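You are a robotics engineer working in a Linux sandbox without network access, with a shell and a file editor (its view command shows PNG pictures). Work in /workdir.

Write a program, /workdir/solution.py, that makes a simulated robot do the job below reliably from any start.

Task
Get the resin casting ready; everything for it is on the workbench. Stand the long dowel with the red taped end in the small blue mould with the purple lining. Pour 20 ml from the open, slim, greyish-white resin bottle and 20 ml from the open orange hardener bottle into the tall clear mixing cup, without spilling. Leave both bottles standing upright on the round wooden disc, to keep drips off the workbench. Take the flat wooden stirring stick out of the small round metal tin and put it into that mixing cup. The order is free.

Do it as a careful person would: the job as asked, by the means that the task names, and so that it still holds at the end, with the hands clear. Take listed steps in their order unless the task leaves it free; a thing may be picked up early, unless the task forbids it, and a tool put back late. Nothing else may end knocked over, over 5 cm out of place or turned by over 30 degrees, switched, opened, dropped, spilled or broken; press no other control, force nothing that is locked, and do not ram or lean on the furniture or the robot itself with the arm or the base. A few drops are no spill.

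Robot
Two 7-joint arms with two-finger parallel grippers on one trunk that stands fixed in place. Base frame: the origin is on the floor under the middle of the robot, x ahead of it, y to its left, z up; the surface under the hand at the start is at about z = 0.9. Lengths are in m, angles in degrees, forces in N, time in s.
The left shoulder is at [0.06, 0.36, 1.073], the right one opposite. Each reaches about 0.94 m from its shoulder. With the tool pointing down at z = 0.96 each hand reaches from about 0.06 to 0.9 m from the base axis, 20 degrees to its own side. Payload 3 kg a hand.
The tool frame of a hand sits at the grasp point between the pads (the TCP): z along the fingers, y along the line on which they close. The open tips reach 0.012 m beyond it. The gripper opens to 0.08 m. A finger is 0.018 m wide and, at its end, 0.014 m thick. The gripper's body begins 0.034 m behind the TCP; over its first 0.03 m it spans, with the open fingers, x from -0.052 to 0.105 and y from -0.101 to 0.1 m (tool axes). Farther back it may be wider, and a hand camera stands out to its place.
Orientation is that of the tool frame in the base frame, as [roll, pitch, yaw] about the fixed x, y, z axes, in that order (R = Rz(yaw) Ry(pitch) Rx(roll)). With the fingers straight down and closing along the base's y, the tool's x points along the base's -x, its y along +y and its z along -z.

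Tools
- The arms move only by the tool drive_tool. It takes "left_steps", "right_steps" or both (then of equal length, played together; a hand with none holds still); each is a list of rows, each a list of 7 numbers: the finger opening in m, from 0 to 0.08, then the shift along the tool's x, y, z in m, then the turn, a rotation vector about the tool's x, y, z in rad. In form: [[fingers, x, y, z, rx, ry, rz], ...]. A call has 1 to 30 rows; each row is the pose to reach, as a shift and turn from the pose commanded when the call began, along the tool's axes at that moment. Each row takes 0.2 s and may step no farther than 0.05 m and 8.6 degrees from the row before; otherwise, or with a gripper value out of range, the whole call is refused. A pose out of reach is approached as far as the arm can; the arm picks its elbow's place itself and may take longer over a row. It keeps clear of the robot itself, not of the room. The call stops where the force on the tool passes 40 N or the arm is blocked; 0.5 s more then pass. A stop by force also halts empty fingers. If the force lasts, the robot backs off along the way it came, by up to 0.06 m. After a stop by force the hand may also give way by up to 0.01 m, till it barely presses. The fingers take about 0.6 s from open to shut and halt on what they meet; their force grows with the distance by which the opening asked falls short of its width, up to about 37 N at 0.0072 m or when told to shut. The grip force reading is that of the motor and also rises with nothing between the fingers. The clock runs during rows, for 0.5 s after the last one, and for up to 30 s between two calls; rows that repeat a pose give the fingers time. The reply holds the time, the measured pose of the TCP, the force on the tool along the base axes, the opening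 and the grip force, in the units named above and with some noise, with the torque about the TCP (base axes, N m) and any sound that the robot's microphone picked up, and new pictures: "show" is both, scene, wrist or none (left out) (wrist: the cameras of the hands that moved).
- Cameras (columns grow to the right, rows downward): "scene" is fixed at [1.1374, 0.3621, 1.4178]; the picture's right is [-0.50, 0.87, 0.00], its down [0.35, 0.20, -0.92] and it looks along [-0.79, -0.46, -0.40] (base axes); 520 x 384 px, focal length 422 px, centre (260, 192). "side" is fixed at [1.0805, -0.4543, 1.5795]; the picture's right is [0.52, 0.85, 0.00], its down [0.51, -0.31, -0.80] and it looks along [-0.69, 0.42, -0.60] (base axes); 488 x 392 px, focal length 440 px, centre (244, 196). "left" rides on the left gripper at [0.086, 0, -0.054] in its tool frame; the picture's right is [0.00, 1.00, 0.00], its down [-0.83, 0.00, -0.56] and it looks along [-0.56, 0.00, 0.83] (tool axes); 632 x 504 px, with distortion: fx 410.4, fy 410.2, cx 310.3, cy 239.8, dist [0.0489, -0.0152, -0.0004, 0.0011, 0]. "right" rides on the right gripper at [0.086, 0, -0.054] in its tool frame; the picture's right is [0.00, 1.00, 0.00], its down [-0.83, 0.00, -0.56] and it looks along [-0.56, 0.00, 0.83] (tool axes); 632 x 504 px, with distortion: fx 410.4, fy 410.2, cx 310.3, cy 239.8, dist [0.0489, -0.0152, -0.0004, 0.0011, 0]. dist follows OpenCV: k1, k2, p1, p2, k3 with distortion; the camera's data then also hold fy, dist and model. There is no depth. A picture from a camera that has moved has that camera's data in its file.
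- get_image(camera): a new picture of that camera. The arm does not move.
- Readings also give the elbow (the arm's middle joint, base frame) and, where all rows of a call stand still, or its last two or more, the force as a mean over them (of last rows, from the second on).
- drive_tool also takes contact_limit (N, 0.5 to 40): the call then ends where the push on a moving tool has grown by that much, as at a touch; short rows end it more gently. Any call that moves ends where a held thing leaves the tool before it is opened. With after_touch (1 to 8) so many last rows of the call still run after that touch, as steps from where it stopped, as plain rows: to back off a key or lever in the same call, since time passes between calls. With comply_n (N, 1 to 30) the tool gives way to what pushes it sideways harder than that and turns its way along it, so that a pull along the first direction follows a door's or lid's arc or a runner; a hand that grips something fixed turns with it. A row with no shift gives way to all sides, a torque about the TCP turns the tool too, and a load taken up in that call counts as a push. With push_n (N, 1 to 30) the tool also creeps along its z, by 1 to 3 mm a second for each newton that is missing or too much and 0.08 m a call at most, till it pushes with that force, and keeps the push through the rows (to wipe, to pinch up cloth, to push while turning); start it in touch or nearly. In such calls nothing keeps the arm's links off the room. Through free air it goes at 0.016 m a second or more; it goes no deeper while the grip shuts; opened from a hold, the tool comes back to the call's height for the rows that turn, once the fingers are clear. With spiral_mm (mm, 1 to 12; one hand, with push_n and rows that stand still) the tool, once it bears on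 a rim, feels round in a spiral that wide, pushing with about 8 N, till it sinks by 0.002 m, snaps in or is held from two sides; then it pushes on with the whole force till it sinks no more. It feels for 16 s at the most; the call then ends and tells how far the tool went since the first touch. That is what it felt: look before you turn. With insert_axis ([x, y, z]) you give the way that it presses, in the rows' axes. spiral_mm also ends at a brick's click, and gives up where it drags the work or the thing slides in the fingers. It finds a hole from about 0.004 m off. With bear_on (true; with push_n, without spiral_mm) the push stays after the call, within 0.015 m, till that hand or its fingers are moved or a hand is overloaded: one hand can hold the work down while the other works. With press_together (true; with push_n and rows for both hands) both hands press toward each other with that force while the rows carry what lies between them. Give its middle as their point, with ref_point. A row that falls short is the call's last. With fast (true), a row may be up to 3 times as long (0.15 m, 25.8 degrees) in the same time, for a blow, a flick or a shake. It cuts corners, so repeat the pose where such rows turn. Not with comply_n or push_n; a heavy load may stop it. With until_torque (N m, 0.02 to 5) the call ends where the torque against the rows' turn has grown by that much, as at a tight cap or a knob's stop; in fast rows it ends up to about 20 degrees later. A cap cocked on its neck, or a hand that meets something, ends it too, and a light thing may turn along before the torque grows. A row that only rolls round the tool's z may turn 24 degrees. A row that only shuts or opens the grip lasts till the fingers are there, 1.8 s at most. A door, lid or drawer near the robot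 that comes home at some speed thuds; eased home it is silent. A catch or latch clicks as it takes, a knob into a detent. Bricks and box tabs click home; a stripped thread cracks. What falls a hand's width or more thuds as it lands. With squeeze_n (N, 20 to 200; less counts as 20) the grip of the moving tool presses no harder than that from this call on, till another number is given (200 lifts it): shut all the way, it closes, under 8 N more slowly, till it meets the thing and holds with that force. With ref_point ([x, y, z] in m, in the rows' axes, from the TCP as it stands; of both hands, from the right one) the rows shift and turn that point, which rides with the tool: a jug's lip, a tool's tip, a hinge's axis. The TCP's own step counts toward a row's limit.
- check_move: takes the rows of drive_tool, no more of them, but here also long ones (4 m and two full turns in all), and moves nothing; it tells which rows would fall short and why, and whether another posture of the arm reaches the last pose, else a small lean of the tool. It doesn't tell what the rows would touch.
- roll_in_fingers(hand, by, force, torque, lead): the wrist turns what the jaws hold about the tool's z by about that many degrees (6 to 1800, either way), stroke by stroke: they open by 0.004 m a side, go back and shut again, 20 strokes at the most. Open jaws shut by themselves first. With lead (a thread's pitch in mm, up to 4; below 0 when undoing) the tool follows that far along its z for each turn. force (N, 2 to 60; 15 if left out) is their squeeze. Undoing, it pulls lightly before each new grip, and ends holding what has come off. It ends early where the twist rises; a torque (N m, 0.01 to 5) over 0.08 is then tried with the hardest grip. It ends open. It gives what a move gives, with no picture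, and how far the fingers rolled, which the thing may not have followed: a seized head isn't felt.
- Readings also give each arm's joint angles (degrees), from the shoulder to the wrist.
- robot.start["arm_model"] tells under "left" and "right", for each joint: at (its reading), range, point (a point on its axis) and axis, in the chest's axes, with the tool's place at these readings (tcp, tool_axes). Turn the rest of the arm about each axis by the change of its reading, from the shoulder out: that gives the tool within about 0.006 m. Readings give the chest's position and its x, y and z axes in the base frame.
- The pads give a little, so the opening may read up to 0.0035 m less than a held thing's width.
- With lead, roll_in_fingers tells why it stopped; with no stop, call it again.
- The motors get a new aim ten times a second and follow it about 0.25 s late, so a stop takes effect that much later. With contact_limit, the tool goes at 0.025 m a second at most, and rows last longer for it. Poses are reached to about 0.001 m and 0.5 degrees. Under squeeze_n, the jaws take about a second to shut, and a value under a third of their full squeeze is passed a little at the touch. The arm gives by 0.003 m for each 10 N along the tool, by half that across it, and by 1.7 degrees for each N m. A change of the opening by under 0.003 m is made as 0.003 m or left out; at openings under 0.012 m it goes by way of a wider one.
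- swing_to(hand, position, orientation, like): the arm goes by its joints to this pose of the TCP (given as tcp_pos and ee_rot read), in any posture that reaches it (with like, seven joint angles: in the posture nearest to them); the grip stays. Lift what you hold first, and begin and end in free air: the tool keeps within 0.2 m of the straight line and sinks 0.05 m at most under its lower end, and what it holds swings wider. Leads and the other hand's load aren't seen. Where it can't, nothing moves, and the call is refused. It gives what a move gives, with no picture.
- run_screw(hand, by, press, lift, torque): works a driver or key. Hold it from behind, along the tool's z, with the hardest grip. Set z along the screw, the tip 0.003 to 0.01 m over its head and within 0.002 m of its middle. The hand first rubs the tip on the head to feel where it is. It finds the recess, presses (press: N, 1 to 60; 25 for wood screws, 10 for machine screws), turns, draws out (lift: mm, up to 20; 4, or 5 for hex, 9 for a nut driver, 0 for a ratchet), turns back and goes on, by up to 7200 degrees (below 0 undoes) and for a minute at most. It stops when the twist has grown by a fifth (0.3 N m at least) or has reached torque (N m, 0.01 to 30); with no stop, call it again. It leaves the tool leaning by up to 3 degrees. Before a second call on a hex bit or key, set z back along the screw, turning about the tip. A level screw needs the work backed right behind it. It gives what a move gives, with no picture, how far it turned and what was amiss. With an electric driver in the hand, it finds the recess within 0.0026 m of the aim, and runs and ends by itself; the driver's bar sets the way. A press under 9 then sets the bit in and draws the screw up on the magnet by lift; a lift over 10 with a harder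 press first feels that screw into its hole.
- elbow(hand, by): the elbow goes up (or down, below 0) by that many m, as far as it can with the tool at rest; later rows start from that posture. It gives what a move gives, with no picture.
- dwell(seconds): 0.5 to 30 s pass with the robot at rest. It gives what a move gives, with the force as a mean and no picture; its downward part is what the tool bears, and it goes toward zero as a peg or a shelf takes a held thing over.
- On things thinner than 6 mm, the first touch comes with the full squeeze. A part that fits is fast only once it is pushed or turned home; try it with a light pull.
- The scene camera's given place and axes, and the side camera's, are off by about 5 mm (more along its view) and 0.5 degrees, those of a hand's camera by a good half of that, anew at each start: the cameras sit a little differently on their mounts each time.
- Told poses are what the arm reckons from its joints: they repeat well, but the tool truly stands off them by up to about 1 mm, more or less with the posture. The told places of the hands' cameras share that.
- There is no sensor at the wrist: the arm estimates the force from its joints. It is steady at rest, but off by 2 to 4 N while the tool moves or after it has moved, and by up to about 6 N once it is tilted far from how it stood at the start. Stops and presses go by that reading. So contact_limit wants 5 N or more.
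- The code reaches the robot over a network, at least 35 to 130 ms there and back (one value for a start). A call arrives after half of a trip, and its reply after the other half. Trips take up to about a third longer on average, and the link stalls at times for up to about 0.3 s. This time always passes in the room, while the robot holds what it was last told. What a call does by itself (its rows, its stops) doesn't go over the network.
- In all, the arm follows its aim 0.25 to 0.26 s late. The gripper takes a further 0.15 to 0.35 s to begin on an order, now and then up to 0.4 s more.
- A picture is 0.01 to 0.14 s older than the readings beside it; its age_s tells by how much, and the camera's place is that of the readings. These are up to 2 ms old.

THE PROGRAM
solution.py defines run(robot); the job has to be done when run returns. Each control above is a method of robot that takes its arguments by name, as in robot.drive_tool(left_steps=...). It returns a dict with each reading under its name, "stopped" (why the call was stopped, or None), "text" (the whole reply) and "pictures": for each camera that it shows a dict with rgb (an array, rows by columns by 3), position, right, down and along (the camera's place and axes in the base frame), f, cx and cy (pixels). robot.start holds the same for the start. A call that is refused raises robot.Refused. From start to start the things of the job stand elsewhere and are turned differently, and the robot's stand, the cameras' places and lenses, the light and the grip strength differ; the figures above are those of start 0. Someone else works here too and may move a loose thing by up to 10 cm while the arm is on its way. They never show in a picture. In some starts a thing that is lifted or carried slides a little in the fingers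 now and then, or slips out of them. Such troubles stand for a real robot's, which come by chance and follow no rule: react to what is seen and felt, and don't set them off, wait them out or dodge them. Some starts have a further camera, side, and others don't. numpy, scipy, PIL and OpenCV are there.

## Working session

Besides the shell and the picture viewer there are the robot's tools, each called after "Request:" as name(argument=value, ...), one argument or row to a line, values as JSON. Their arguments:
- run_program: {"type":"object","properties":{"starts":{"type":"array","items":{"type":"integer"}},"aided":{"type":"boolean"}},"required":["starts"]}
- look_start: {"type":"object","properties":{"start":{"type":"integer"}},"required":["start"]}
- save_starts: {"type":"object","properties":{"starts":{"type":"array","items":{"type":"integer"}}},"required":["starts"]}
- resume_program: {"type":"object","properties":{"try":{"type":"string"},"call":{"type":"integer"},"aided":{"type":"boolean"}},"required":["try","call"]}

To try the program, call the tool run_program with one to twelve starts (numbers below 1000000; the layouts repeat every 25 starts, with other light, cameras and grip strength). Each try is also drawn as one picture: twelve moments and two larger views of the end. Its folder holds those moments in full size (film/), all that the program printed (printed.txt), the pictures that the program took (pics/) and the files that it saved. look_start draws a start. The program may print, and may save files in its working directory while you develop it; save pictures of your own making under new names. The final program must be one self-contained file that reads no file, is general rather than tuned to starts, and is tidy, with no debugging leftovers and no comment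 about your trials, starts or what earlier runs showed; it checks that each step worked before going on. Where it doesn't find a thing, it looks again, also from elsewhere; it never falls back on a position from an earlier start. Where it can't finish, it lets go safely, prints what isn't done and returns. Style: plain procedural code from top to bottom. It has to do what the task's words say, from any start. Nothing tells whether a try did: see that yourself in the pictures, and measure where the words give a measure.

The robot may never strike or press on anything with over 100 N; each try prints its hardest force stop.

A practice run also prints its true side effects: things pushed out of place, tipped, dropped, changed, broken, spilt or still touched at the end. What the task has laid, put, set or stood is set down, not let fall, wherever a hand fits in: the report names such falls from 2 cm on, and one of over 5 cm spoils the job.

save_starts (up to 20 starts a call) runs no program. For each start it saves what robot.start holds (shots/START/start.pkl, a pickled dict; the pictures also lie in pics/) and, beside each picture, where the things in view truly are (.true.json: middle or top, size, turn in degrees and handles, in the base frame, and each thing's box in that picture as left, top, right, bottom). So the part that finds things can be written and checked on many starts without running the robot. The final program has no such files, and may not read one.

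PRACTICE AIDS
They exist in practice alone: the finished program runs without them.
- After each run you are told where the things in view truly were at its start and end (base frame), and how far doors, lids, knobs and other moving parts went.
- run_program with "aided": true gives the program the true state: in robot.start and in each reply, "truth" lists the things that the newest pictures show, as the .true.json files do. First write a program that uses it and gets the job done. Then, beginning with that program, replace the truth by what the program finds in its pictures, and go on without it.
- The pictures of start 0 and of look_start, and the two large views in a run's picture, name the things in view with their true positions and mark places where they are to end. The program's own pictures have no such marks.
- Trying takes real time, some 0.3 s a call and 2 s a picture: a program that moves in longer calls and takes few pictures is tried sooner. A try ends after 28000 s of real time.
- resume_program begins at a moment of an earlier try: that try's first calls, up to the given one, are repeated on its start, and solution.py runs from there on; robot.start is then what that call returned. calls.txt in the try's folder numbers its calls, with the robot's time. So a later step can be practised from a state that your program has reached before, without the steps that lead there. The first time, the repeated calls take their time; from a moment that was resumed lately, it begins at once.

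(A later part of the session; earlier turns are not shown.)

```bash
cd /workdir; cat src/p3* src/p4*
```

```text
# ---------------------------------------------------------------- finding things

def ring_kernel(radius, step, width):
    """Weights along a ring, and the ring's outward direction along rows and columns."""
    n = int((radius + 3 * width) / step) + 1
    rows, cols = np.mgrid[-n:n + 1, -n:n + 1] * step
    r = np.hypot(rows, cols) + 1e-9
    weight = np.exp(-0.5 * ((r - radius) / width) ** 2)
    return [(weight * k / weight.sum()).astype(np.float32) for k in (1, rows / r, cols / r)]


def ring_mean(image, radius, step, width=None):
    return cv2.filter2D(image, -1, ring_kernel(radius, step, width or 0.7 * step)[0], borderType=cv2.BORDER_CONSTANT)


def ring_edge(image, seen, radius, step, contrast):
    """From -1 to 1: how much of a ring round each point is an edge with the higher values outside."""
    image = blur(image, 0.7)
    slopes = np.gradient(image)
    size = np.hypot(*slopes) + contrast
    kernels = ring_kernel(radius, step, 0.7 * step)[1:]
    return sum(cv2.filter2D(s * seen / size, -1, k, borderType=cv2.BORDER_CONSTANT) for s, k in zip(slopes, kernels))


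def cup_evidence(view, pixels, seen, step):
    """The cup's rim is a thin, bluish line."""
    blue = sample(-view['red'] - view['yellow'], pixels)
    line = np.tanh((blur(blue, 0.0007 / step) - blur(blue, 0.002 / step)) / 0.012) * seen
    inner, rim, outer = (ring_mean(line, CUP_RADIUS + d, step) for d in (-0.003, 0, 0.003))
    return rim - np.maximum(inner, outer)


def disc_evidence(view, pixels, seen, step):
    """The disc's top is lighter than its side and its shadow."""
    return -ring_edge(sample(view['light'], pixels), seen, DISC_RADIUS - 0.001, step, 0.02)


def tin_evidence(view, pixels, seen, step):
    """The tin's mouth is dark and colourless."""
    dark = sample(above(view['light'], -0.8, -1.2) * above(view['yellow'], -0.6, -0.45), pixels) * seen
    edge = ring_edge(sample(view['light'], pixels), seen, TIN_RADIUS - 0.001, step, 0.05)
    return np.maximum(edge, 0) * ring_mean(dark, 0.017, step, 0.004)


def mould_evidence(view, pixels, seen, step):
    """The mould's lining is a purple ring round a dark hole."""
    purple = sample(above(view['yellow'], -0.5, -0.7) * above(view['red'], -0.05, 0.1), pixels) * seen
    dark = sample(above(view['light'], -0.6, -1.1), pixels) * seen
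    ring = ring_mean(purple, 0.0205, step, 0.002) - ring_mean(purple, 0.028, step, 0.002)
    return ring * ring_mean(dark, 0.005, step, 0.003)


RINGS = {'cup': (cup_evidence, (CUP_RADIUS, CUP_HEIGHT), 0.001),
         'disc': (disc_evidence, (DISC_RADIUS, DISC_HEIGHT), 0.0015),
         'tin': (tin_evidence, (TIN_RADIUS, TIN_HEIGHT), 0.001),
         'mould': (mould_evidence, (MOULD_RADIUS, MOULD_TOP - 0.002), 0.001)}


def best_place(total, weight, grid, least):
    """The place with the best mean evidence, and that evidence; a place seen less than least times scores lower."""
    score = total / np.maximum(weight, least)
    place = grid[np.unravel_index(np.argmax(score), score.shape)]
    return at_height(place, BENCH).astype(float), float(score.max())


def find_ring(name, views, area, least):
    """The foot of a round thing, found by the ring that its top makes at its own height."""
    evidence, (radius, height), step = RINGS[name]
    grid = level_grid(np.add(area, np.array([-1, 1, -1, 1]) * radius), step, BENCH + height)
    total, weight = np.zeros((2,) + grid.shape[:2])
    for view in views:
        pixels = project(view, grid)
        seen = cv2.erode((sample(view['free'], pixels) > 0.99).astype(np.float32), np.ones((7, 7)))
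        if min(seen.any(0).sum(), seen.any(1).sum()) > 5:
            box = ndimage.find_objects(seen.astype(int))[0]
            total[box] += evidence(view, pixels[box], seen[box], step)
            weight[box] += ring_mean(seen[box], radius, step)
    inner = (slice(int(radius / step), -int(radius / step)),) * 2
    return best_place(total[inner], weight[inner], grid[inner], least)


def bottle_cue(name, view):
    """From 0 to 1 for each pixel: how much it looks like the lower part of that bottle."""
    red, yellow = view['red'], view['yellow']
    if name == 'resin':
        return above(red, -0.11, -0.18) * above(red, -0.45, -0.35) * above(yellow, -0.12, -0.2) * above(yellow, -0.6, -0.45)
    return above(red, 0.1, 0.22) * above(red, 0.95, 0.75) * above(yellow, -0.15, 0.0)


def find_bottle(name, views, area, least, ground):
    """The foot of a slim upright column of the bottle's colour, with other colours beside and before it."""
    grid = level_grid(area, 0.003, ground)
    heights = (0.01, 0.03, 0.05, 0.07, 0.09) if name == 'resin' else (0.008, 0.018, 0.028)
    total, weight = np.zeros((2,) + grid.shape[:2])
    for view in views:
        cue = blur(bottle_cue(name, view), 1.0)
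        front = unit((view['eye'] - grid) * [1, 1, 0] + 1e-6)
        side = np.cross(front, UP)

        def shade(across, forward, levels):
            return np.mean([sample(cue, project(view, grid + across * side + forward * front + h * UP)) for h in levels], 0)

        seen = np.prod([sample(view['free'], project(view, grid + h * UP)) for h in (heights[0], heights[-1])], 0)
        inside = (shade(0.013, 0, heights) + shade(-0.013, 0, heights) + shade(0, 0.014, heights[:1])) / 3
        outside = (shade(0.028, 0, heights[::2]) + shade(-0.028, 0, heights[::2]) + shade(0, 0.03, [0])) / 3
        total += seen * (inside - 1.2 * outside)
        weight += seen
    foot, score = best_place(total, weight, grid, least)
    return fit_bottle(name, views, at_height(foot, ground)), score


def bottle_outline(foot, axis, eye, radius, heights):
    """Points on the outline of a bottle's body as seen from eye, and the outward direction at each.

    foot and axis may hold many poses. The points go up both sides, then along the front of the foot."""
    foot, axis = foot[..., None, :], axis[..., None, :]
    offset = eye - foot
    front = offset - (offset * axis).sum(-1, keepdims=True) * axis
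    graze = np.arccos(np.minimum(radius / np.linalg.norm(front, axis=-1, keepdims=True), 1))
    front = unit(front)
    side = np.cross(axis, front)
    share = np.r_[np.ones(len(heights)), -np.ones(len(heights)), np.linspace(-0.7, 0.7, 9)][:, None]
    level = np.r_[heights, heights, np.full(9, 0.0012)][:, None]
    on_foot = (np.abs(share) < 1)
    radial = np.cos(share * graze) * front + np.sin(share * graze) * side
    points = foot + level * axis + (radius - 0.0008 * on_foot) * radial
    out = unit(np.cross(np.where(on_foot, np.cross(axis, radial), axis), points - eye))
    return points, out * np.sign((out * (radial - on_foot * axis)).sum(-1, keepdims=True))


def outline_fit(name, view, foot, axis, width):
    """For each point of a bottle's outline: how clear its edge is in the picture, and whether it is in view."""
    if name == 'resin':
        image, radius, heights = -view['red'] - view['yellow'], BOTTLE[1, 0], np.linspace(0.006, 0.07, 12)
    else:
        image, radius, heights = view['red'] + 0.5 * view['yellow'], BOTTLE[1, 0] - 0.0005, np.linspace(0.005, 0.035, 12)
    points, out = bottle_outline(foot, axis, view['eye'], radius, heights)
    out = out * width * np.linalg.norm(points - view['eye'], axis=-1, keepdims=True) / view['K'][0, 0]
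    inner, outer = project(view, points - out), project(view, points + out)
    image = blur(image, 0.5 * width)
    seen = (sample(view['free'], inner) > 0.99) & (sample(view['free'], outer) > 0.99)
    return np.tanh((sample(image, inner) - sample(image, outer)) / 0.25) * seen, seen


def fit_bottle(name, views, foot):
    """Refine a standing bottle's place by its outline."""
    for reach, width in ((0.008, 3.0), (0.002, 1.5)):
        feet = level_grid(around(foot, reach), reach / 6, foot[2]).reshape(-1, 3)
        score = sum(outline_fit(name, view, feet, UP[None], width)[0].mean(-1) for view in views)
        foot = feet[np.argmax(score)].astype(float)
    return foot


def find(name, views, area, ground=BENCH):
    """The foot of one of the round things and how sure that is, from 0 to 1."""
    least = min(2.5, 0.8 * len(views))
    return find_ring(name, views, area, least) if name in RINGS else find_bottle(name, views, area, least, ground)


def strip(view, image, starts, ends, shares, offset):
    """The image along segments and to either side of them by offset, and which of these points are in view."""
    points = starts[:, None] + shares[:, None] * (ends - starts)[:, None]
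    side = offset * unit(np.cross((ends - starts)[:, None], points - view['eye']))
    pixels = [project(view, points + k * side) for k in (0, -1, 1)]
    return *(sample(image, p) for p in pixels), sample(view['free'], pixels[0]) > 0.99


def tape_cue(view):
    return above(view['red'], 0.3, 0.7) * above(view['yellow'], 0.0, -0.15)


def dowel_fit(views, tips, ends, least=1.5):
    """For segments from the taped tip to the bare end: how well the tape and the bare wood show along them."""
    taped = TAPE_LENGTH / DOWEL_LENGTH
    tape, tape_seen, wood, wood_seen = np.zeros((4, len(tips)))
    for view in views:
        red = tape_cue(view)
        mid, left, right, seen = strip(view, red, tips, ends, np.linspace(0.005, taped - 0.005, 10), 0.008)
        beyond = strip(view, red, tips, ends, np.array([-0.02, -0.01, taped + 0.01, taped + 0.02]), 0.008)[0]
        tape += ((mid - np.maximum(left, right) - 0.5 * beyond.mean(-1, keepdims=True)) * seen).mean(-1)
        tape_seen += seen.mean(-1)
        pale = blur(view['light'] - view['red'] - view['yellow'], 1.0)
        mid, left, right, seen = strip(view, pale, tips, ends, np.linspace(taped + 0.02, 0.99, 24), 0.005)
        wood += (np.tanh((mid - 0.5 * (left + right) - 0.5 * np.abs(left - right)) / 0.3) * seen).mean(-1)
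        wood_seen += seen.mean(-1)
    return tape / np.maximum(tape_seen, least), wood / np.maximum(wood_seen, least)


def find_dowel(views):
    """The taped tip and the bare end of the dowel where it lies, and how sure that is."""
    grid = level_grid(WORK_AREA, 0.002, BENCH + DOWEL_RADIUS)
    reds, seens = zip(*[(sample(tape_cue(v), p), sample(v['free'], p)) for v in views for p in [project(v, grid)]])
    labels, count = ndimage.label(np.sum(np.multiply(reds, seens), 0) > 0.3 * np.maximum(np.sum(seens, 0), 1))
    best = (None, None, 0.0)
    for label in range(1, count + 1):
        blob = grid[labels == label]
        if not 25 < len(blob) < 300:
            continue
        ways = np.array([heading(a) for a in np.arange(0, 360, 0.5)])
        tips = blob.mean(0) - 0.5 * TAPE_LENGTH * ways
        k = np.argmax(np.sum(dowel_fit(views, tips, tips + DOWEL_LENGTH * ways), 0))
        tip, way = tips[k], ways[k]
        for reach in (0.006, 0.002):
            ahead, near, far = variants([0] * 3, [reach] * 3, [9] * 3).T[..., None]
            side = np.cross(UP, way)
            tips, ways = tip + ahead * way + near * side, unit(DOWEL_LENGTH * way + (far - near) * side)
            tape, wood = dowel_fit(views, tips, tips + DOWEL_LENGTH * ways)
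            k = np.argmax(tape + wood)
            tip, way = tips[k], ways[k]
        if min(tape[k], wood[k]) > best[2]:
            best = (tip, tip + DOWEL_LENGTH * way, min(tape[k], wood[k]))
    return best


def stick_fit(views, feet, ways, facing):
    """For sticks with a flat face toward facing: how clear the edges are of the half that is away from the foot."""
    across = unit(np.cross(ways, facing))[:, None]
    line = feet[:, None] + np.linspace(0.06, STICK_LENGTH - 0.006, 10)[:, None] * ways[:, None]
    tip = (feet + STICK_LENGTH * ways)[:, None]
    edges = np.concatenate([line + 0.5 * STICK_WIDTH * across, line - 0.5 * STICK_WIDTH * across, tip, tip], 1)
    out = np.concatenate([across.repeat(10, 1), -across.repeat(10, 1), ways[:, None].repeat(2, 1)], 1)
    total, weight = np.zeros((2, len(feet)))
    for view in views:
        inner, outer = project(view, edges - 0.0015 * out), project(view, edges + 0.0015 * out)
        wood = above(sample(view['light'], inner), -1.1, -0.8) * above(sample(view['yellow'], inner), -0.3, -0.2)
        step = np.linalg.norm(sample(view['log'], inner) - sample(view['log'], outer), axis=-1)
        seen = (sample(view['free'], inner) > 0.99) & (sample(view['free'], outer) > 0.99)
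        total += (np.tanh(step / 0.25) * wood * seen).mean(-1)
        weight += seen.mean(-1)
    return total / np.maximum(weight, min(1.5, 0.8 * len(views)))


def find_stick(views, holder, radius, height):
    """The foot and direction of the stick that leans in a round holder, and how sure that is."""
    best = np.array([180.0, 0.0, 68.0])
    for spans, counts in (((180, 30, 18), (91, 7, 10)), ((4, 10, 4), (9, 9, 9))):
        tries = variants(best, spans, counts)
        on_rim, skew, slope = np.radians(np.minimum(tries, [720, 90, 89])).T
        rests = holder + np.stack([np.cos(on_rim), np.sin(on_rim), 0 * slope], -1) * (radius - 0.003) + height * UP
        ways = np.stack([np.cos(on_rim + skew) * np.cos(slope), np.sin(on_rim + skew) * np.cos(slope), np.sin(slope)], -1)
        feet = rests - ways * (height - 0.004) / ways[:, 2:]
        score = stick_fit(views, feet, ways, UP) * (apart(feet, holder) < radius)
        k = np.argmax(score)
        best = tries[k]
    return feet[k], ways[k], float(score[k])


def find_standing_dowel(views, mould):
    """The tip and the upper end of the dowel where it leans in the mould, and how sure that is."""
    best = np.array([180.0, 25.0, 0.0, 0.0])
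    for spans, counts in (((180, 24, 0, 0), (181, 25, 1, 1)), ((4, 4, 0.006, 0.006), (9, 9, 5, 5))):
        tries = variants(best, spans, counts)
        azimuth, lean = np.radians(tries[:, :2]).T
        ways = np.stack([np.cos(azimuth) * np.sin(lean), np.sin(azimuth) * np.sin(lean), np.cos(lean)], -1)
        tips = mould + np.c_[tries[:, 2:], np.full(len(tries), 0.033)] - 0.018 * ways
        score = dowel_fit(views, tips, tips + DOWEL_LENGTH * ways)[1]
        k = np.argmax(score)
        best = tries[k]
    return tips[k], tips[k] + DOWEL_LENGTH * ways[k], float(score[k])


def ground_cues(view):
    """Masks of the pixels that show the bench top's wood, and of those that show it or blue paper on it."""
    red, yellow, light = view['red'], view['yellow'], view['light']
    wood = (np.abs(red - 0.01) < 0.14) & (np.abs(yellow - 0.06) < 0.24) & (light > -0.9)
    glare = (np.abs(red) < 0.12) & (yellow > -0.24) & (yellow < 0) & (light > 0.1)
    paper = (np.abs(red + 0.52) < 0.1) & (np.abs(yellow + 0.47) < 0.1) & (light > -0.4)
    return [cv2.morphologyEx(mask.astype(np.float32), cv2.MORPH_OPEN, np.ones((7, 7))) * view['free']
            for mask in (wood | glare, wood | glare | paper)]


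def find_clutter(views):
    """Points that fill what stands on the bench: a place is empty where some view looks through it onto the ground."""
    floor = level_grid(WORK_AREA, CELL, BENCH)
    woods, grounds = zip(*[ground_cues(view) for view in views])
    bare = np.sum([sample(wood, project(view, floor)) for view, wood in zip(views, woods)], 0) > 1.5
    outline = cv2.convexHull(cv2.findNonZero(ndimage.binary_opening(bare, iterations=3).astype(np.uint8)))
    bench = cv2.erode(cv2.fillConvexPoly(np.zeros(bare.shape, np.float32), outline, 1), np.ones((5, 5)))
    points, rising = [], bench > 0
    for height in np.arange(0.02, 0.17, 0.01):
        grid = floor + height * UP
        empty, seen = np.zeros((2,) + bare.shape)
        for view, ground in zip(views, grounds):
            pixels = project(view, grid)
            behind = grid + (grid - view['eye']) * height / (view['eye'][2] - BENCH - height)
            cells = ((behind - floor[0, 0])[..., 1::-1] / CELL).astype(np.float32)
            empty += sample(ground, pixels)
            seen += sample(view['free'], pixels) * sample(bench, cells)
        filled = rising & (seen > (0.5 if points else 1.5)) & (empty < 0.5)
        points.append(grid[filled])
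        rising = ndimage.binary_dilation(filled, iterations=2)
    return np.vstack(points)

# ---------------------------------------------------------------- planning

def box_shell(*spans):
    """Points on the faces of a box, given by its spans along x, y and z."""
    points = np.stack(np.meshgrid(*[np.linspace(a, b, int((b - a) / 0.014) + 2) for a, b in spans]), -1).reshape(-1, 3)
    return points[np.isclose(points[..., None], spans).any((1, 2))]


def column(foot, radius, height):
    """Points on the wall of an upright cylinder."""
    return np.vstack([circle(foot + h * UP, radius, int(700 * radius)) for h in np.arange(height, 0, -0.01)])


def without(points, foot, radius):
    return points[apart(points, foot) > radius]


def fingers(opening):
    """Points on the fingers, in the tool's axes."""
    return np.array([(x, sign * (opening / 2 + y), z) for x in (-0.009, 0.009) for sign in (-1, 1)
                     for z in np.linspace(-0.03, 0.012, 6) for y in (0, 0.017 - 0.25 * z)])


# The gripper's body, its plug, the camera with its stalk, and the wrist, in the tool's axes.
HAND = np.vstack([box_shell((-0.028, 0.028), (-0.101, 0.101), (-0.11, -0.035)),
                  box_shell((-0.055, -0.028), (-0.02, 0.02), (-0.085, -0.042)),
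                  box_shell((0.072, 0.115), (-0.022, 0.022), (-0.095, -0.048)),
                  box_shell((0.028, 0.072), (-0.015, 0.015), (-0.11, -0.075)),
                  circle([0, 0, -0.11], 0.088, 36), circle([0, 0, -0.15], 0.088, 36),
                  *[circle([0, 0, z], 0.05, 18) for z in np.arange(-0.29, -0.16, 0.03)]])
LINK_RADIUS = 0.055


def arm_model(start, hand):
    """An arm's joints as twists in the base frame, with its tool's pose at the joint angles 'at'."""
    told = start['arm_model'][hand]
    chest = frame(start['chest position'], np.array(start['chest axes']).T)
    points, axes = carried(chest, told['point']), unit(told['axis']) @ chest[:3, :3].T
    twists = np.zeros((7, 4, 4))
    twists[:, :3, :3], twists[:, :3, 3] = np.cross(np.eye(3), axes[:, None]), np.cross(points, axes)
    tool = chest @ frame(told['tcp'], Rotation.from_matrix(np.array(told['tool_axes']).T).as_matrix())
    return SimpleNamespace(at=np.radians(told['at']), limits=np.radians(told['range']).T, twists=twists, tool=tool,
                           points=np.c_[points, np.ones(7)], axes=np.c_[axes, np.zeros(7)])


def forward(arm, joints):
    """The tool's pose, and a point and the axis of each joint."""
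    angle = (joints - arm.at)[:, None, None]
    links = np.eye(4) + np.sin(angle) * arm.twists + (1 - np.cos(angle)) * arm.twists @ arm.twists
    for i in range(1, 7):
        links[i] = links[i - 1] @ links[i]
    return links[6] @ arm.tool, *(np.einsum('nij,nj->ni', links[:, :3], v) for v in (arm.points, arm.axes))


def inverse(arm, pose, joints):
    """Joint angles near the given ones that bring the tool to a pose, or None."""
    low, high = arm.limits
    for _ in range(40):
        tool, points, axes = forward(arm, joints)
        error = np.concatenate([pose[:3, 3] - tool[:3, 3], 0.3 * cv2.Rodrigues(pose[:3, :3] @ tool[:3, :3].T)[0][:, 0]])
        if np.abs(error).max() < 0.001:
            return joints
        jacobian = np.hstack([np.cross(axes, tool[:3, 3] - points), 0.3 * axes]).T
        freedom = np.clip(np.minimum(joints - low, high - joints) / 0.5, 0.02, 1)
        step = freedom * (jacobian.T @ np.linalg.solve((jacobian * freedom) @ jacobian.T + 1e-4 * np.eye(6), error))
        joints = np.clip(joints + step * min(1, 0.4 / np.abs(step).max()), low + 0.03, high - 0.03)
    return None


def postures(arm, pose):
    """Some sets of joint angles, all with the elbow raised, that bring the tool to a pose."""
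    seeds = [np.radians([-0.8 * swivel, 0, swivel, 110, 0, 80, arm.limits[:, 6].mean() * 180 / np.pi + roll])
             for swivel in (-45, 0, 45) for roll in (-70, 70)]
    found = []
    for joints in (inverse(arm, pose, seed) for seed in seeds):
        if joints is not None and all(np.abs(joints - other).max() > 0.3 for other in found):
            found.append(joints)
    return found


def forearm(arm, joints):
    """The centres of balls that fill an arm from its elbow to its wrist."""
    _, points, axes = forward(arm, joints)
    return [share * points[3] + (1 - share) * points[4] + across * axes[5]
            for share in (0, 0.2, 0.4, 0.7, 1) for across in (-0.075, 0, 0.075)]


def arm_surface(arm, joints):
    """Points on the outside of a whole arm."""
    tool, points, axes = forward(arm, joints)
    centres = [*forearm(arm, joints), *np.linspace(points[1] - 0.2 * UP, points[1], 5), *np.linspace(points[1], points[3], 7),
               points[1] - 0.075 * axes[1], points[1] + 0.075 * axes[1]]
    ball = LINK_RADIUS * unit(box_shell(*[(-0.025, 0.025)] * 3))
    return np.vstack([carried(tool, HAND), *[centre + ball for centre in centres]])


def hand_room(poses, obstacles, load):
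    """The least distance of the hand from the obstacles and the bench top; its load may come nearer to them."""
    points = np.array([carried(pose, np.vstack([HAND, load])) for pose in poses])
    distance = obstacles.query(points, distance_upper_bound=0.04)[0]
    distance[:, len(HAND):] = 3 * distance[:, len(HAND):] - 0.012
    return min(distance.min(), points[:, :len(HAND), 2].min() - BENCH - 0.005, 0.04)


def rehearse(arm, joints, poses, obstacles):
    """How far, at the least, the joints stay from their limits and the links from the obstacles along these poses."""
    slack, centres = 180.0, []
    for pose in poses:
        joints = inverse(arm, pose, joints)
        if joints is None:
            return 0.0, 0.0
        unstretched = joints[3] - np.radians(30)
        slack = min(slack, np.degrees(min(unstretched, *(joints - arm.limits[0]), *(arm.limits[1] - joints))))
        centres.append(forearm(arm, joints))
    centres = np.vstack(centres)
    return slack, min(obstacles.query(centres, distance_upper_bound=0.1)[0].min(), centres[:, 2].min() - BENCH) - LINK_RADIUS


def ranked(arm, paths, obstacles, joints, load):
    """The paths that the arm can follow without touching anything, best first, as (merit, key, posture at the start).

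    paths maps keys to lists of poses. Without joints, the arm may take any posture at a path's start."""
    found = []
    for key, path in paths.items():
        if hand_room(path, obstacles, load) < 0.006:
            continue
        poses = in_steps(path, 0.03, 12)
        room = hand_room(poses, obstacles, load)
        if room < 0.006:
            continue
        for start in postures(arm, path[0]) if joints is None else [joints]:
            slack, link_room = rehearse(arm, start, poses, obstacles)
            if slack > 4 and link_room > 0.006:
                found.append((1 / (20 / slack + 0.03 / min(room, link_room)), key, start))
    return sorted(found, key=lambda entry: -entry[0])
```

```bash
cd /workdir; cat src/p5* src/p8*
```

```text
# ---------------------------------------------------------------- moving and looking

class Trouble(Exception):
    """A step did not work out."""


def tool_pose(job, hand):
    return frame(job.now[hand + '_tcp_pos'], Rotation.from_euler('xyz', job.now[hand + '_ee_rot'], degrees=True).as_matrix())


def joint_angles(job, hand):
    return np.radians(job.now[hand + '_joint angles'])


def finger_gap(job, hand):
    return job.now[hand + '_gripper_width']


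def holds(job, hand):
    """Whether the fingers are shut on something."""
    return job.opening[hand] == 0 and finger_gap(job, hand) > 0.0006


def play(job, hand, poses, **options):
    """Drive through poses, one for each row; tells why the arm stopped early, or None."""
    for first in range(0, len(poses), 30):
        to_tool = np.linalg.inv(tool_pose(job, hand))
        steps = [to_tool @ pose for pose in poses[first:first + 30]]
        rows = [[job.opening[hand], *step[:3, 3].tolist(), *rotvec(step[:3, :3]).tolist()] for step in steps]
        job.now = job.robot.drive_tool(**{hand + '_steps': rows}, **options)
        if job.now['stopped']:
            return job.now['stopped']
        distance, angle = gap(tool_pose(job, hand), poses[first + len(rows) - 1])
        if distance > 0.006 or angle > 2.5:
            return f'it fell short by {distance:.3f} m and {angle:.0f} degrees'
    return None


def move(job, hand, *path, pace=0.04, swing=7, **options):
    """Go through the poses of a path in straight lines; pace and swing are the most that a row shifts and turns."""
    poses = in_steps([tool_pose(job, hand), *path], pace, swing)
    stopped = play(job, hand, poses + poses[-1:], **options)
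    if stopped:
        raise Trouble(f'the {hand} arm stopped: {stopped}')


def set_fingers(job, hand, opening):
    job.opening[hand] = opening
    play(job, hand, [tool_pose(job, hand)] * 3)


def swing_to(job, hand, pose, joints):
    """Go by the joints to a pose high above the bench."""
    try:
        job.now = job.robot.swing_to(hand=hand, position=pose[:3, 3].tolist(), like=np.degrees(joints).tolist(),
                                     orientation=Rotation.from_matrix(pose[:3, :3]).as_euler('xyz', degrees=True).tolist())
    except job.robot.Refused as refusal:
        raise Trouble(f'the {hand} arm did not swing: {refusal}') from refusal
    if job.now['stopped']:
        raise Trouble(f"the {hand} arm stopped: {job.now['stopped']}")


def touch(job, hand, pose):
    """Creep toward a pose until the tool meets something; tells whether it did."""
    for _ in range(5):
        before = tool_pose(job, hand)
        stopped = play(job, hand, in_steps([before, pose], 0.0015, 1), contact_limit=6)
        #DEV
        note(job, 'touch', hand, bool(stopped), tool_pose(job, hand)[:3, 3].round(4), 'short', round(gap(tool_pose(job, hand), pose)[0], 4))
        #END
        if not stopped or gap(before, tool_pose(job, hand))[0] < 0.001:
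            break
    return bool(stopped)


def side(hand):
    return 1 if hand == 'left' else -1


def other(hand):
    return 'right' if hand == 'left' else 'left'


def hovering(job, hand, pose, z):
    """A pose moved to height z and drawn into the arm's easy reach."""
    shoulder = at_height(job.arm[hand].points[0], z)
    offset = at_height(pose[:3, 3], z) - shoulder
    return frame(shoulder + unit(offset) * np.clip(np.linalg.norm(offset), 0.33, 0.62), pose[:3, :3])


def park(job, hand):
    """Bring an empty hand to its resting place, high up at its own side."""
    rest, pose = frame([0.38, 0.55 * side(hand), 1.33], aim(0, 90)), tool_pose(job, hand)
    if pose[2, 3] < SURVEY_HEIGHT - 0.02:
        path = [pose, raised(pose, max(pose[2, 3], HOVER - 0.06)), hovering(job, hand, pose, SURVEY_HEIGHT)]
        play(job, hand, in_steps(path, 0.04, 7))
    if gap(pose, rest)[0] > 0.01:
        try:
            swing_to(job, hand, rest, np.radians([-15, -35, -15, 118, -10, 92, -28]))
        except Trouble:
            move(job, hand, rest)


def picture(job, hand):
    return job.robot.get_image(camera=hand)['pictures'][hand]


def look(job, hand):
    view = make_view(picture(job, hand), finger_gap(job, hand), job.mount[hand])
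    tint(view, job.bench[hand])
    return view


def survey_half(job, hand, shift):
    """Picture a hand's half of the bench from all round; the first survey also calibrates its camera."""
    job.opening[hand] = 0.08
    views = []
    for x, y, azimuth, pitch in SURVEY:
        pose = frame(shift + [x, y * side(hand), SURVEY_HEIGHT], aim(azimuth * side(hand), pitch))
        move(job, hand, pose, pace=0.045, swing=8)
        views.append(make_view(picture(job, hand), 0.08, np.zeros(6)))
    park(job, hand)
    if hand not in job.mount:
        job.mount[hand] = calibrate(views)
    for view in views:
        view['eye'], view['axes'] = mounted(view, job.mount[hand])
    job.bench[hand] = bench_colour(views)
    for view in views:
        tint(view, job.bench[hand])
    return views


def survey(job):
    """Picture the whole bench and map what stands on it; after each setback the viewpoints differ."""
    shift = 0.025 * heading(130 * job.setbacks) * (job.setbacks > 0)
    #DEV
    dev_tag(job, 'survey')
    #END
    for hand in HANDS:
        park(job, hand)
    job.views = [view for hand in HANDS for view in survey_half(job, hand, shift)]
    job.clutter = find_clutter(job.views)
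    job.found = {}


def locate(job, name):
    """The foot of one of the round things in the latest survey."""
    if name not in job.found:
        for area in [around(job.seen[name], 0.03), WORK_AREA] if name in job.seen else [WORK_AREA]:
            foot, score = find(name, job.views, area)
            #DEV
            note(job, 'locate', name, foot.round(4), round(score, 2), dev_error(job, name, foot))
            #END
            if score > SURE[name] and (area == WORK_AREA or apart(foot, job.seen[name]) < 0.005):
                break
        else:
            raise Trouble(f'the {name} is not to be found')
        job.found[name] = job.seen[name] = foot
    return job.found[name]


def relocate(job, name, foot):
    """Note that one of the round things has been moved since the survey."""
    job.clutter = without(job.clutter, job.found[name], RINGS[name][1][0] + 0.02)
    job.found[name] = job.seen[name] = foot


def obstacles_round(job, *names):
    """What stands on the bench, with the tin and these further holders as their bare walls."""
    points = np.vstack([job.clutter, job.dowel])
    for name in ('tin', *names):
        radius, height = RINGS[name][1]
        points = np.vstack([without(points, locate(job, name), radius + 0.02), column(locate(job, name), radius, height)])
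    return points


def options(job, hand, paths, obstacles, load, joints=None):
    """The paths that are clear of the obstacles and of the other arm, best first."""
    others = arm_surface(job.arm[other(hand)], joint_angles(job, other(hand)))
    return ranked(job.arm[hand], paths, cKDTree(np.vstack([obstacles, others])), joints, load)


def best_untried(job, found, what):
    """The key and the posture of the best of some options, those tried before counting less."""
    #DEV
    note(job, 'choose', what, len(found), [(round(float(m), 2), k) for m, k, q in sorted(found, key=lambda o: -o[0] / 3 ** job.tried[what, o[1]])[:1]])
    #END
    if not found:
        raise Trouble(f'there is no clear way to {what}')
    _, key, joints = max(found, key=lambda option: option[0] / 3 ** job.tried[what, option[1]])
    job.tried[what, key] += 1
    return key, joints


def choose(job, hand, paths, obstacles, load, what):
    """The key of the best path that starts from the arm's present posture."""
    return best_untried(job, options(job, hand, paths, obstacles, load, joint_angles(job, hand)), what)[0]


def watch(job, hand, name, place, facing=None):
    """Have a free hand find a thing near a place, looking along facing if that is given; returns it and the view."""
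    paths = {}
    for azimuth in range(0, 181, 15):
        way = heading(-azimuth * side(hand))
        for pitch in (65, 80) if facing is None or abs(way @ facing) > 0.6 else ():
            axes = aim(bearing(way), pitch)
            pose = frame(at_height(place - 0.33 * way, BENCH + 0.27) - axes @ CAMERA, axes)
            paths[azimuth, pitch] = [raised(pose, SURVEY_HEIGHT), pose]
    for _ in range(3):
        key, joints = best_untried(job, options(job, hand, paths, obstacles_round(job, 'cup'), NOTHING), f'look at the {name}')
        paths = {near: path for near, path in paths.items() if near == key or abs(near[0] - key[0]) > 20}
        high, pose = paths.pop(key)
        job.opening[hand] = 0.08
        swing_to(job, hand, high, joints)
        move(job, hand, pose)
        view = look(job, hand)
        park(job, hand)
        foot, score = find(name, [view], around(place, 0.12))
        #DEV
        note(job, 'watch', name, foot.round(4), round(score, 2), dev_error(job, name, foot))
        #END
        if score > SURE[name]:
            return foot, view
    raise Trouble(f'the {name} is no longer near its place')


def put_back(job, hand, lift):
    """Set a held thing down where it was taken from; lift is the path on which it was raised."""
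    way = unit(lift[1][:3, 3] - lift[0][:3, 3])
    move(job, hand, *lift[:0:-1], shifted(lift[0], 0.025 * way), pace=0.02)
    touch(job, hand, shifted(lift[0], -0.003 * way))


def let_go(job):
    """Open the fingers a little and take both hands out of the way."""
    for hand in HANDS:
        set_fingers(job, hand, min(0.08, max(job.opening[hand], finger_gap(job, hand) + 0.02)))
    for hand in sorted(HANDS, key=lambda hand: -tool_pose(job, hand)[2, 3]):
        park(job, hand)

# ---------------------------------------------------------------- the job

# Each step as (what it is, the check that it is done, the doing).
STEPS = [('pouring 20 ml of resin and standing its bottle on the disc',
          lambda job: bottle_done(job, 'resin'), lambda job: do_bottle(job, 'resin')),
         ('pouring 20 ml of hardener and standing its bottle on the disc',
          lambda job: bottle_done(job, 'hardener'), lambda job: do_bottle(job, 'hardener')),
         ('putting the stirring stick into the mixing cup', stick_done, do_stick),
         ('standing the dowel in the mould', dowel_done, do_dowel)]
TRIES = 6


def is_done(job, check):
    try:
        return check(job)
    except Trouble:
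        return False


def work(job):
    """Survey the bench and take up the first step that isn't done, till none is left or none has a try left."""
    tries = Counter()
    while True:
        survey(job)
        job.undone = [step for step in STEPS if not is_done(job, step[1])]
        due = [step for step in job.undone if tries[step] < TRIES]
        if not due:
            return
        #DEV
        if job.now['clock'] > 1000 or job.setbacks > 5: return
        #END
        step = min(due, key=lambda step: tries[step] // 3)
        tries[step] += 1
        try:
            step[2](job)
        except (Trouble, job.robot.Refused) as trouble:
            print(f'Setback in {step[0]}: {trouble}')
            job.setbacks += 1
        let_go(job)


def run(robot):
    #DEV
    robot = Spy(robot)
    #END
    job = SimpleNamespace(robot=robot, now=robot.start, arm={hand: arm_model(robot.start, hand) for hand in HANDS},
                          opening={hand: 0.08 for hand in HANDS}, mount={}, bench={}, seen={}, tried=Counter(),
                          setbacks=0, goal={}, poured={}, released=set(), dowel=NOTHING, undone=STEPS)
    #DEV
    return dev_run(job)
    #END
    try:
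        work(job)
    except (Trouble, robot.Refused) as trouble:
        print(f'Stopping: {trouble}')
    for name, amount in job.poured.items():
        print(f'Poured {amount:.1f} ml of {name}.')
    for what, _, _ in job.undone:
        print(f'Not done: {what}.')
```

```bash
cd /workdir; cat src/p6*
```

```text
# ---------------------------------------------------------------- the bottles

# The tool's pose in a bottle's axes: from behind and above, with the camera underneath, facing the bottle.
BOTTLE_GRIP = frame([-0.001, 0, 0.089], aim(0, 55))
CARRY = BENCH + 0.165
BORE = 0.02
DOSE = 20e-6 / (np.pi * BORE ** 2)
LEVELS = np.arange(0.02, 0.082, 0.0002)

# A bottle tilted by 82 degrees keeps about this level, and each further degree takes so much off it.
KEPT, KEPT_PER_DEGREE = 0.058, 0.0033


def standing(foot, azimuth):
    return frame(foot, turn(UP, azimuth))


def backed_off(pose):
    """A pose that holds a standing bottle, drawn back till the fingers are clear of it."""
    return shifted(pose, 0.025 * UP - 0.055 * unit(pose[:3, 2] * [1, 1, 0]))


def grab_paths(foot):
    paths = {}
    for azimuth in range(-60, 196, 15):
        grasp = standing(foot, azimuth) @ BOTTLE_GRIP
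        far = shifted(grasp, 0.1 * UP - 0.11 * heading(azimuth))
        paths[azimuth] = [raised(far, HOVER), far, backed_off(grasp), grasp, shifted(grasp, (CARRY - foot[2]) * UP)]
    return paths


def pouring(cup, way, tilt):
    """A bottle's pose at some tilt, with its lip over the cup and its body just clear of the rim.

    way gives the azimuth toward which it tilts and how far it is spun about its own axis."""
    azimuth, spin = way
    sin, cos = np.sin(np.radians(tilt)), np.cos(np.radians(tilt))
    neck, length = BOTTLE[-1]
    bulge = BOTTLE[1, 0] - neck
    to_rim = min(length, (CUP_RADIUS - 0.008 + bulge * cos) / max(sin, 0.01))
    lip = cup - 0.008 * heading(azimuth) + (CUP_HEIGHT + 0.021 + bulge * sin + to_rim * max(cos, 0)) * UP
    axes = turn(UP, azimuth) @ turn([0, 1, 0], tilt)
    return frame(lip - axes @ [neck, 0, length], axes @ turn(UP, spin))


def pour_paths(start, grip, cup):
    paths = {}
    for way in [(azimuth, spin) for azimuth in range(30, 161, 10) for spin in (-35, -20, 0, 25)]:
        poses = [pouring(cup, way, tilt) @ grip for tilt in (0, 15, 30, 60, 98)]
        paths[way] = [start, raised(poses[0], start[2, 3]), *poses]
    return paths


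def place_paths(start, grip, disc, alone):
    """Ways to stand a bottle on the disc; the first one goes to the far side, to leave room for the second."""
    paths = {}
    for azimuth in range(0, 196, 15):
        for aside in [0] if alone else range(0, 360, 45):
            down = standing(disc + DISC_HEIGHT * UP + 0.048 * heading(azimuth + aside), azimuth) @ grip
            paths[azimuth, aside] = [start, raised(down, start[2, 3]), down, backed_off(down), raised(backed_off(down), HOVER)]
    return paths


def wall_points(radius, angles, heights):
    """Points of a bottle's wall in its own axes; the angles count from the side that faces the camera."""
    angle, height = np.meshgrid(np.radians(angles), heights)
    return np.stack([-radius * np.cos(angle), radius * np.sin(angle), height], -1)


def print_azimuth(views, foot):
    """The azimuth toward which one of the two printed panels of a standing bottle faces; the other is opposite."""
    wall = wall_points(BOTTLE[1, 0], np.arange(0, 360, 5), np.arange(0.036, 0.086, 0.002))
    out, total = unit(wall[0] * [1, 1, 0]), 0
    for view in views:
        pixels, blue = project(view, foot + wall), view['log'][..., 2]
        seen = (out @ unit((view['eye'] - foot) * [1, 1, 0]) > 0.55) & (sample(view['free'], pixels).min(0) > 0.99)
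        if seen.sum() > 4:
            rough = np.median(sample(blur(np.abs(blue - blur(blue, 2)), 1), pixels), 0)[seen]
            total += (rough - rough.mean()) @ (out[seen] @ [1, 1j, 0]) ** 2
    return np.degrees(np.angle(total)) / 2


def unprinted(name, view):
    """A mask of the pixels that show neither the print of that bottle's label nor a glint."""
    blue = view['log'][..., 2]
    if name == 'resin':
        marked = cv2.morphologyEx(blue, cv2.MORPH_BLACKHAT, np.ones((15, 15))) > 0.15
        marked |= cv2.morphologyEx(blue, cv2.MORPH_TOPHAT, np.ones((1, 41))) > 0.3
    else:
        marked = cv2.morphologyEx(blue, cv2.MORPH_TOPHAT, np.ones((13, 13))) > 0.22
    return 1 - cv2.dilate(marked.astype(np.float32), np.ones((3, 3)))


def rise(view, image, mask, angles, depth):
    """For each level, from -1 to 1: how the image rises across it, along an arc of the liquid's edge."""
    pixels = project(view, wall_points(BORE, angles, LEVELS))
    seen = (sample(mask, pixels) > 0.99).astype(float)
    offsets = np.arange(-60, 61) * (LEVELS[1] - LEVELS[0])
    means, shares = [], []
    for sign in (1, -1):
        band = np.exp(-0.5 * (offsets / depth) ** 2) * (sign * offsets > 0)
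        shares.append(ndimage.correlate1d(seen, band / band.sum(), axis=0))
        means.append(ndimage.correlate1d(seen * sample(image, pixels), band / band.sum(), axis=0) / (shares[-1] + 1e-6))
    weight = above(np.minimum(*shares), 0.3, 1)
    return (np.tanh(means[0] - means[1]) * weight).sum(1) / (weight.sum(1) + 5)


def level_evidence(name, view):
    """For each level, how much the near and the far edge of the liquid's surface show there."""
    red, yellow, light, mask = view['red'], view['yellow'], view['light'], unprinted(name, view)
    near, far = np.linspace(-72, 72, 90), np.linspace(100, 260, 90)
    if name == 'resin':
        edges = [((red - yellow) / 0.03, near, 0.0008), ((light + 2 * red) / 0.06, far, 0.0008)]
    else:
        edges = [((-red - 0.5 * yellow) / 0.13, near, 0.0008), ((yellow - 0.3 * red) / 0.13, far, 0.0008), (-red / 0.5, near, 0.004)]
    return ndimage.gaussian_filter1d(sum(rise(view, image, mask, angles, depth) for image, angles, depth in edges), 2)


def slide(pivot, forward, up, pitch):
    """The pose of a thing after it has shifted, and turned about y through a pivot."""
    spin = turn([0, 1, 0], pitch)
    return frame(pivot + [forward, 0, up] - spin @ pivot, spin)


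def slide_between(before, view, level):
    """The pose that a held bottle has slid to between two views given in its axes, or None if it has stayed."""
    heights = np.arange(-0.002, 0.1, 0.001)
    angles = np.degrees(np.arcsin(np.linspace(-0.98, 0.98, 25)))
    wall = wall_points(BOTTLE[1, 0], angles, heights[np.abs(heights - level + 0.005) > 0.01]).reshape(-1, 3)
    old, new = (np.tanh(np.sqrt(np.square(np.gradient(v['log'], axis=(0, 1))).sum((0, 3))) / 0.1) for v in (before, view))
    best = np.zeros(3)
    for sigma, spans, counts in ((4, (0.006, 0.021, 15), (3, 29, 11)), (2, (0.004, 0.0015, 3), (7, 5, 7)),
                                 (1, (0.001, 0.0005, 0.8), (7, 7, 7))):
        tries = np.vstack([np.zeros(3), variants(best, spans, counts)])
        pattern = sample(blur(old, sigma), project(before, wall))
        found = sample(blur(new, sigma), project(view, [carried(slide(BOTTLE_GRIP[:3, 3], *x), wall) for x in tries]))
        match = unit(found - found.mean(1, keepdims=True)) @ unit(pattern - pattern.mean())
        best = tries[np.argmax(match)]
    return slide(BOTTLE_GRIP[:3, 3], *best) if match.max() > match[0] + 0.08 else None


def bottle_pose(job, hold):
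    return tool_pose(job, 'right') @ np.linalg.inv(hold.grip)


def bottle_load(hold):
    """Points on a held bottle and on the fingers, in the tool's axes."""
    return np.vstack([carried(np.linalg.inv(hold.grip), column(np.zeros(3), BOTTLE[1, 0], BOTTLE[-1, 1])), fingers(0.08)])


def upright(job, hold):
    """The tool's pose that holds the bottle upright at carrying height, where it is."""
    pose = bottle_pose(job, hold)
    return standing(at_height(pose[:3, 3], CARRY), bearing(pose[:3, 1]) - 90) @ hold.grip


def check_hold(job, hold):
    """Look at the held bottle and note any slide; returns whether it slid, and the view of what lies round it."""
    if not holds(job, 'right'):
        raise Trouble(f'the {hold.name} bottle is not in the hand')
    view = look(job, 'right')
    close = {**view, 'eye': hold.view['eye'], 'axes': hold.view['axes']}
    moved = slide_between(hold.view, close, hold.level)
    if moved is not None:
        back = np.linalg.inv(moved)
        hold.grip, close['eye'], close['axes'] = back @ hold.grip, carried(back, close['eye']), back[:3, :3] @ close['axes']
    #DEV
    note(job, 'hold', None if moved is None else (moved[:3, 3] * 1000).round(1), 'error', dev_held(job, hold.name, bottle_pose(job, hold)))
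    #END
    hold.view = close
    hide(view, carried(bottle_pose(job, hold), column(-0.003 * UP, 0.023, 0.1)))
    return moved is not None, view


def read_level(hold, goal):
    """The level in the held bottle, or None where it doesn't show clearly; a goal narrows down where it may be."""
    low, high = (2.2 * DOSE, 1) if goal is None else (goal - 0.5 * DOSE, goal + 1.2 * DOSE)
    evidence = level_evidence(hold.name, hold.view) * (LEVELS > low) * (LEVELS < high)
    level = LEVELS[np.argmax(evidence)]
    rival = evidence[np.abs(LEVELS - level) > 0.0025].max()
    #DEV
    note(None, 'level', round(level * 1000, 1), 'score', round(evidence.max(), 2), 'rival', round(rival, 2))
    #END
    return level if evidence.max() > max(0.4, 1.6 * rival) else None


def take_bottle(job, name, foot):
    """Grip a standing bottle, with its print turned aside if that can be; returns the hold and the path of the lift."""
    paths, printed = grab_paths(foot), print_azimuth(job.views, foot)
    found = [(merit * (1.15 - above(abs(heading(azimuth) @ heading(printed)), 0.35, 0.95)), azimuth, joints)
             for merit, azimuth, joints in options(job, 'right', paths, obstacles_round(job, 'cup'), fingers(0.08))]
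    azimuth, joints = best_untried(job, found, f'take the {name}')
    #DEV
    note(job, 'print', round(printed), 'grab', azimuth, 'off', round(abs((azimuth - printed + 90) % 180 - 90)))
    #END
    hover, far, near, grasp, lifted = paths[azimuth]
    swing_to(job, 'right', hover, joints)
    for pose in (far, near):
        move(job, 'right', pose)
        #DEV
        dev_tag(job, name + ' near')
        #END
        seen, score = find(name, [look(job, 'right')], around(foot, 0.03), foot[2])
        #DEV
        note(job, 'near', name, round(score, 2), ((seen - foot) * 1000).round(1), dev_error(job, name, seen))
        #END
        if score < 0.35 or apart(seen, foot) > 0.008:
            raise Trouble(f'the {name} bottle is no longer where it was')
    move(job, 'right', grasp, pace=0.015)
    set_fingers(job, 'right', 0)
    if not 0.036 < finger_gap(job, 'right') < 0.044:
        raise Trouble(f'the fingers did not close round the {name} bottle')
    #DEV
    dev_tag(job, name + ' shut')
    #END
    hold = SimpleNamespace(name=name, grip=BOTTLE_GRIP, view=look(job, 'right'))
    back = np.linalg.inv(bottle_pose(job, hold))
    hold.view['eye'], hold.view['axes'] = carried(back, hold.view['eye']), back[:3, :3] @ hold.view['axes']
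    hold.level = LEVELS[np.argmax(level_evidence(name, hold.view))]
    return hold, [grasp, lifted]


def bring_over_cup(job, hold):
    """Hold the bottle upright over the cup, placed for pouring; returns the way of pouring."""
    move(job, 'right', upright(job, hold), pace=0.02)
    paths = pour_paths(tool_pose(job, 'right'), hold.grip, locate(job, 'cup'))
    way = choose(job, 'right', paths, obstacles_round(job, 'cup'), bottle_load(hold), f'pour the {hold.name}')
    move(job, 'right', *paths[way][1:3], pace=0.03)
    return way


def dip(job, hold, cup, way, tilt):
    """Tilt the bottle over the cup, let it run and right it again; tells whether it got to that tilt."""
    tilts = np.r_[np.arange(0, tilt - 9, 7), np.linspace(tilt - 8, tilt, 5)]
    stopped = play(job, 'right', in_steps([tool_pose(job, 'right'), *[pouring(cup, way, t) @ hold.grip for t in tilts]], 0.045, 8.3))
    if not stopped:
        job.now = job.robot.dwell(seconds=5)
    reached = np.degrees(np.arccos(min(bottle_pose(job, hold)[2, 2], 1)))
    #DEV
    note(job, 'dip', round(tilt, 1), round(reached, 1), stopped)
    #END
    move(job, 'right', *[pouring(cup, way, t) @ hold.grip for t in np.linspace(max(reached - 5, 0), 0, 12)], swing=8.3)
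    job.now = job.robot.dwell(seconds=1)
    return not stopped and abs(reached - tilt) < 1


def pour(job, hold):
    """Pour the dose into the cup in a few dips, each one aimed by how far the level fell in the one before."""
    kept, tilt, way, unclear = KEPT, None, None, 0
    for _ in range(16):
        way, cup = way or bring_over_cup(job, hold), locate(job, 'cup')
        #DEV
        dev_tag(job, hold.name + ' level')
        #END
        slid, view = check_hold(job, hold)
        seen, score = find('cup', [view], around(cup, 0.03))
        #DEV
        note(job, 'cup', round(score, 2), dev_error(job, 'cup', seen))
        #END
        gone = score < SURE['cup']
        if gone:
            move(job, 'right', shifted(upright(job, hold), 0.08 * UP), pace=0.02)
            seen, _ = watch(job, 'left', 'cup', cup)
        if gone or slid or apart(seen, cup) > 0.006:
            relocate(job, 'cup', seen)
            way = None
            if slid:
                kept, tilt = kept - 0.003, None
            continue
        level = read_level(hold, job.goal.get(hold.name))
        if level is None:
            way, unclear = None, unclear + 1
            if unclear > 2:
                break
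            continue
        if tilt is not None:
            fell = hold.level - level
            kept = level - (0.13 * fell if fell > 0.0005 else -0.0015) + KEPT_PER_DEGREE * (tilt - 82)
        hold.level = level
        rest = level - job.goal.setdefault(hold.name, level - DOSE)
        if rest < 0.0006:
            job.poured[hold.name] = 20 * (1 - rest / DOSE)
            return
        fall = min(rest, 0.007) if tilt is None else rest if rest < 0.004 else 0.75 * rest
        tilt = 82 + (kept - level + 1.13 * fall) / KEPT_PER_DEGREE
        if tilt > 98:
            break
        if not dip(job, hold, cup, way, tilt):
            tilt, way = None, None
    raise Trouble(f'the {hold.name} could not be measured out')


def stand_on_disc(job, hold, alone):
    """Set the held bottle down on the disc and draw the hand back."""
    for _ in range(4):
        move(job, 'right', upright(job, hold), pace=0.02)
        disc = locate(job, 'disc')
        paths = place_paths(tool_pose(job, 'right'), hold.grip, disc, alone)
        key = choose(job, 'right', paths, obstacles_round(job, 'cup'), bottle_load(hold), f'stand the {hold.name} on the disc')
        _, over, down, back, clear = paths[key]
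        move(job, 'right', over, shifted(down, 0.035 * UP), pace=0.03)
        #DEV
        dev_tag(job, hold.name + ' over disc')
        #END
        slid, view = check_hold(job, hold)
        score = find_ring('disc', [view], around(disc, 0.005), 0.2)[1]
        #DEV
        note(job, 'disc', round(score, 2), dev_error(job, 'disc', disc))
        #END
        if score < 0.25:
            move(job, 'right', shifted(over, 0.08 * UP), pace=0.02)
            seen, _ = watch(job, 'left', 'disc', disc)
            if apart(seen, disc) > 0.015:
                relocate(job, 'disc', seen)
                continue
            move(job, 'right', shifted(down, 0.035 * UP), pace=0.03)
        if not slid and touch(job, 'right', shifted(down, -0.008 * UP)):
            set_fingers(job, 'right', 0.08)
            move(job, 'right', backed_off(tool_pose(job, 'right')), pace=0.015)
            move(job, 'right', clear)
            return
    raise Trouble(f'the {hold.name} bottle found no footing on the disc')


def on_disc(job, name):
    """The foot of a bottle if it stands upright on the disc, else None."""
    disc = locate(job, 'disc')
    foot, score = find(name, job.views, around(disc, DISC_RADIUS), BENCH + DISC_HEIGHT)
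    #DEV
    note(job, 'on disc', name, round(score, 2), round(apart(foot, disc), 3))
    #END
    return foot if score > 0.6 * SURE[name] and apart(foot, disc) < DISC_RADIUS - BOTTLE[1, 0] else None


def bottle_done(job, name):
    return name in job.poured and on_disc(job, name) is not None


def do_bottle(job, name):
    """Pour the dose from a bottle, unless that is done, and stand the bottle on the disc."""
    foot = on_disc(job, name)
    foot = locate(job, name) if foot is None else foot
    job.clutter = without(job.clutter, foot, 0.045)
    alone = all(on_disc(job, neighbour) is None for neighbour in ('resin', 'hardener') if neighbour != name)
    hold, lift = take_bottle(job, name, foot)
    try:
        move(job, 'right', lift[1], pace=0.02)
        try:
            if name not in job.poured:
                pour(job, hold)
        finally:
            if holds(job, 'right'):
                stand_on_disc(job, hold, alone)
    finally:
        if holds(job, 'right'):
            move(job, 'right', upright(job, hold), pace=0.02)
            put_back(job, 'right', [pose @ np.linalg.inv(BOTTLE_GRIP) @ hold.grip for pose in lift])
```

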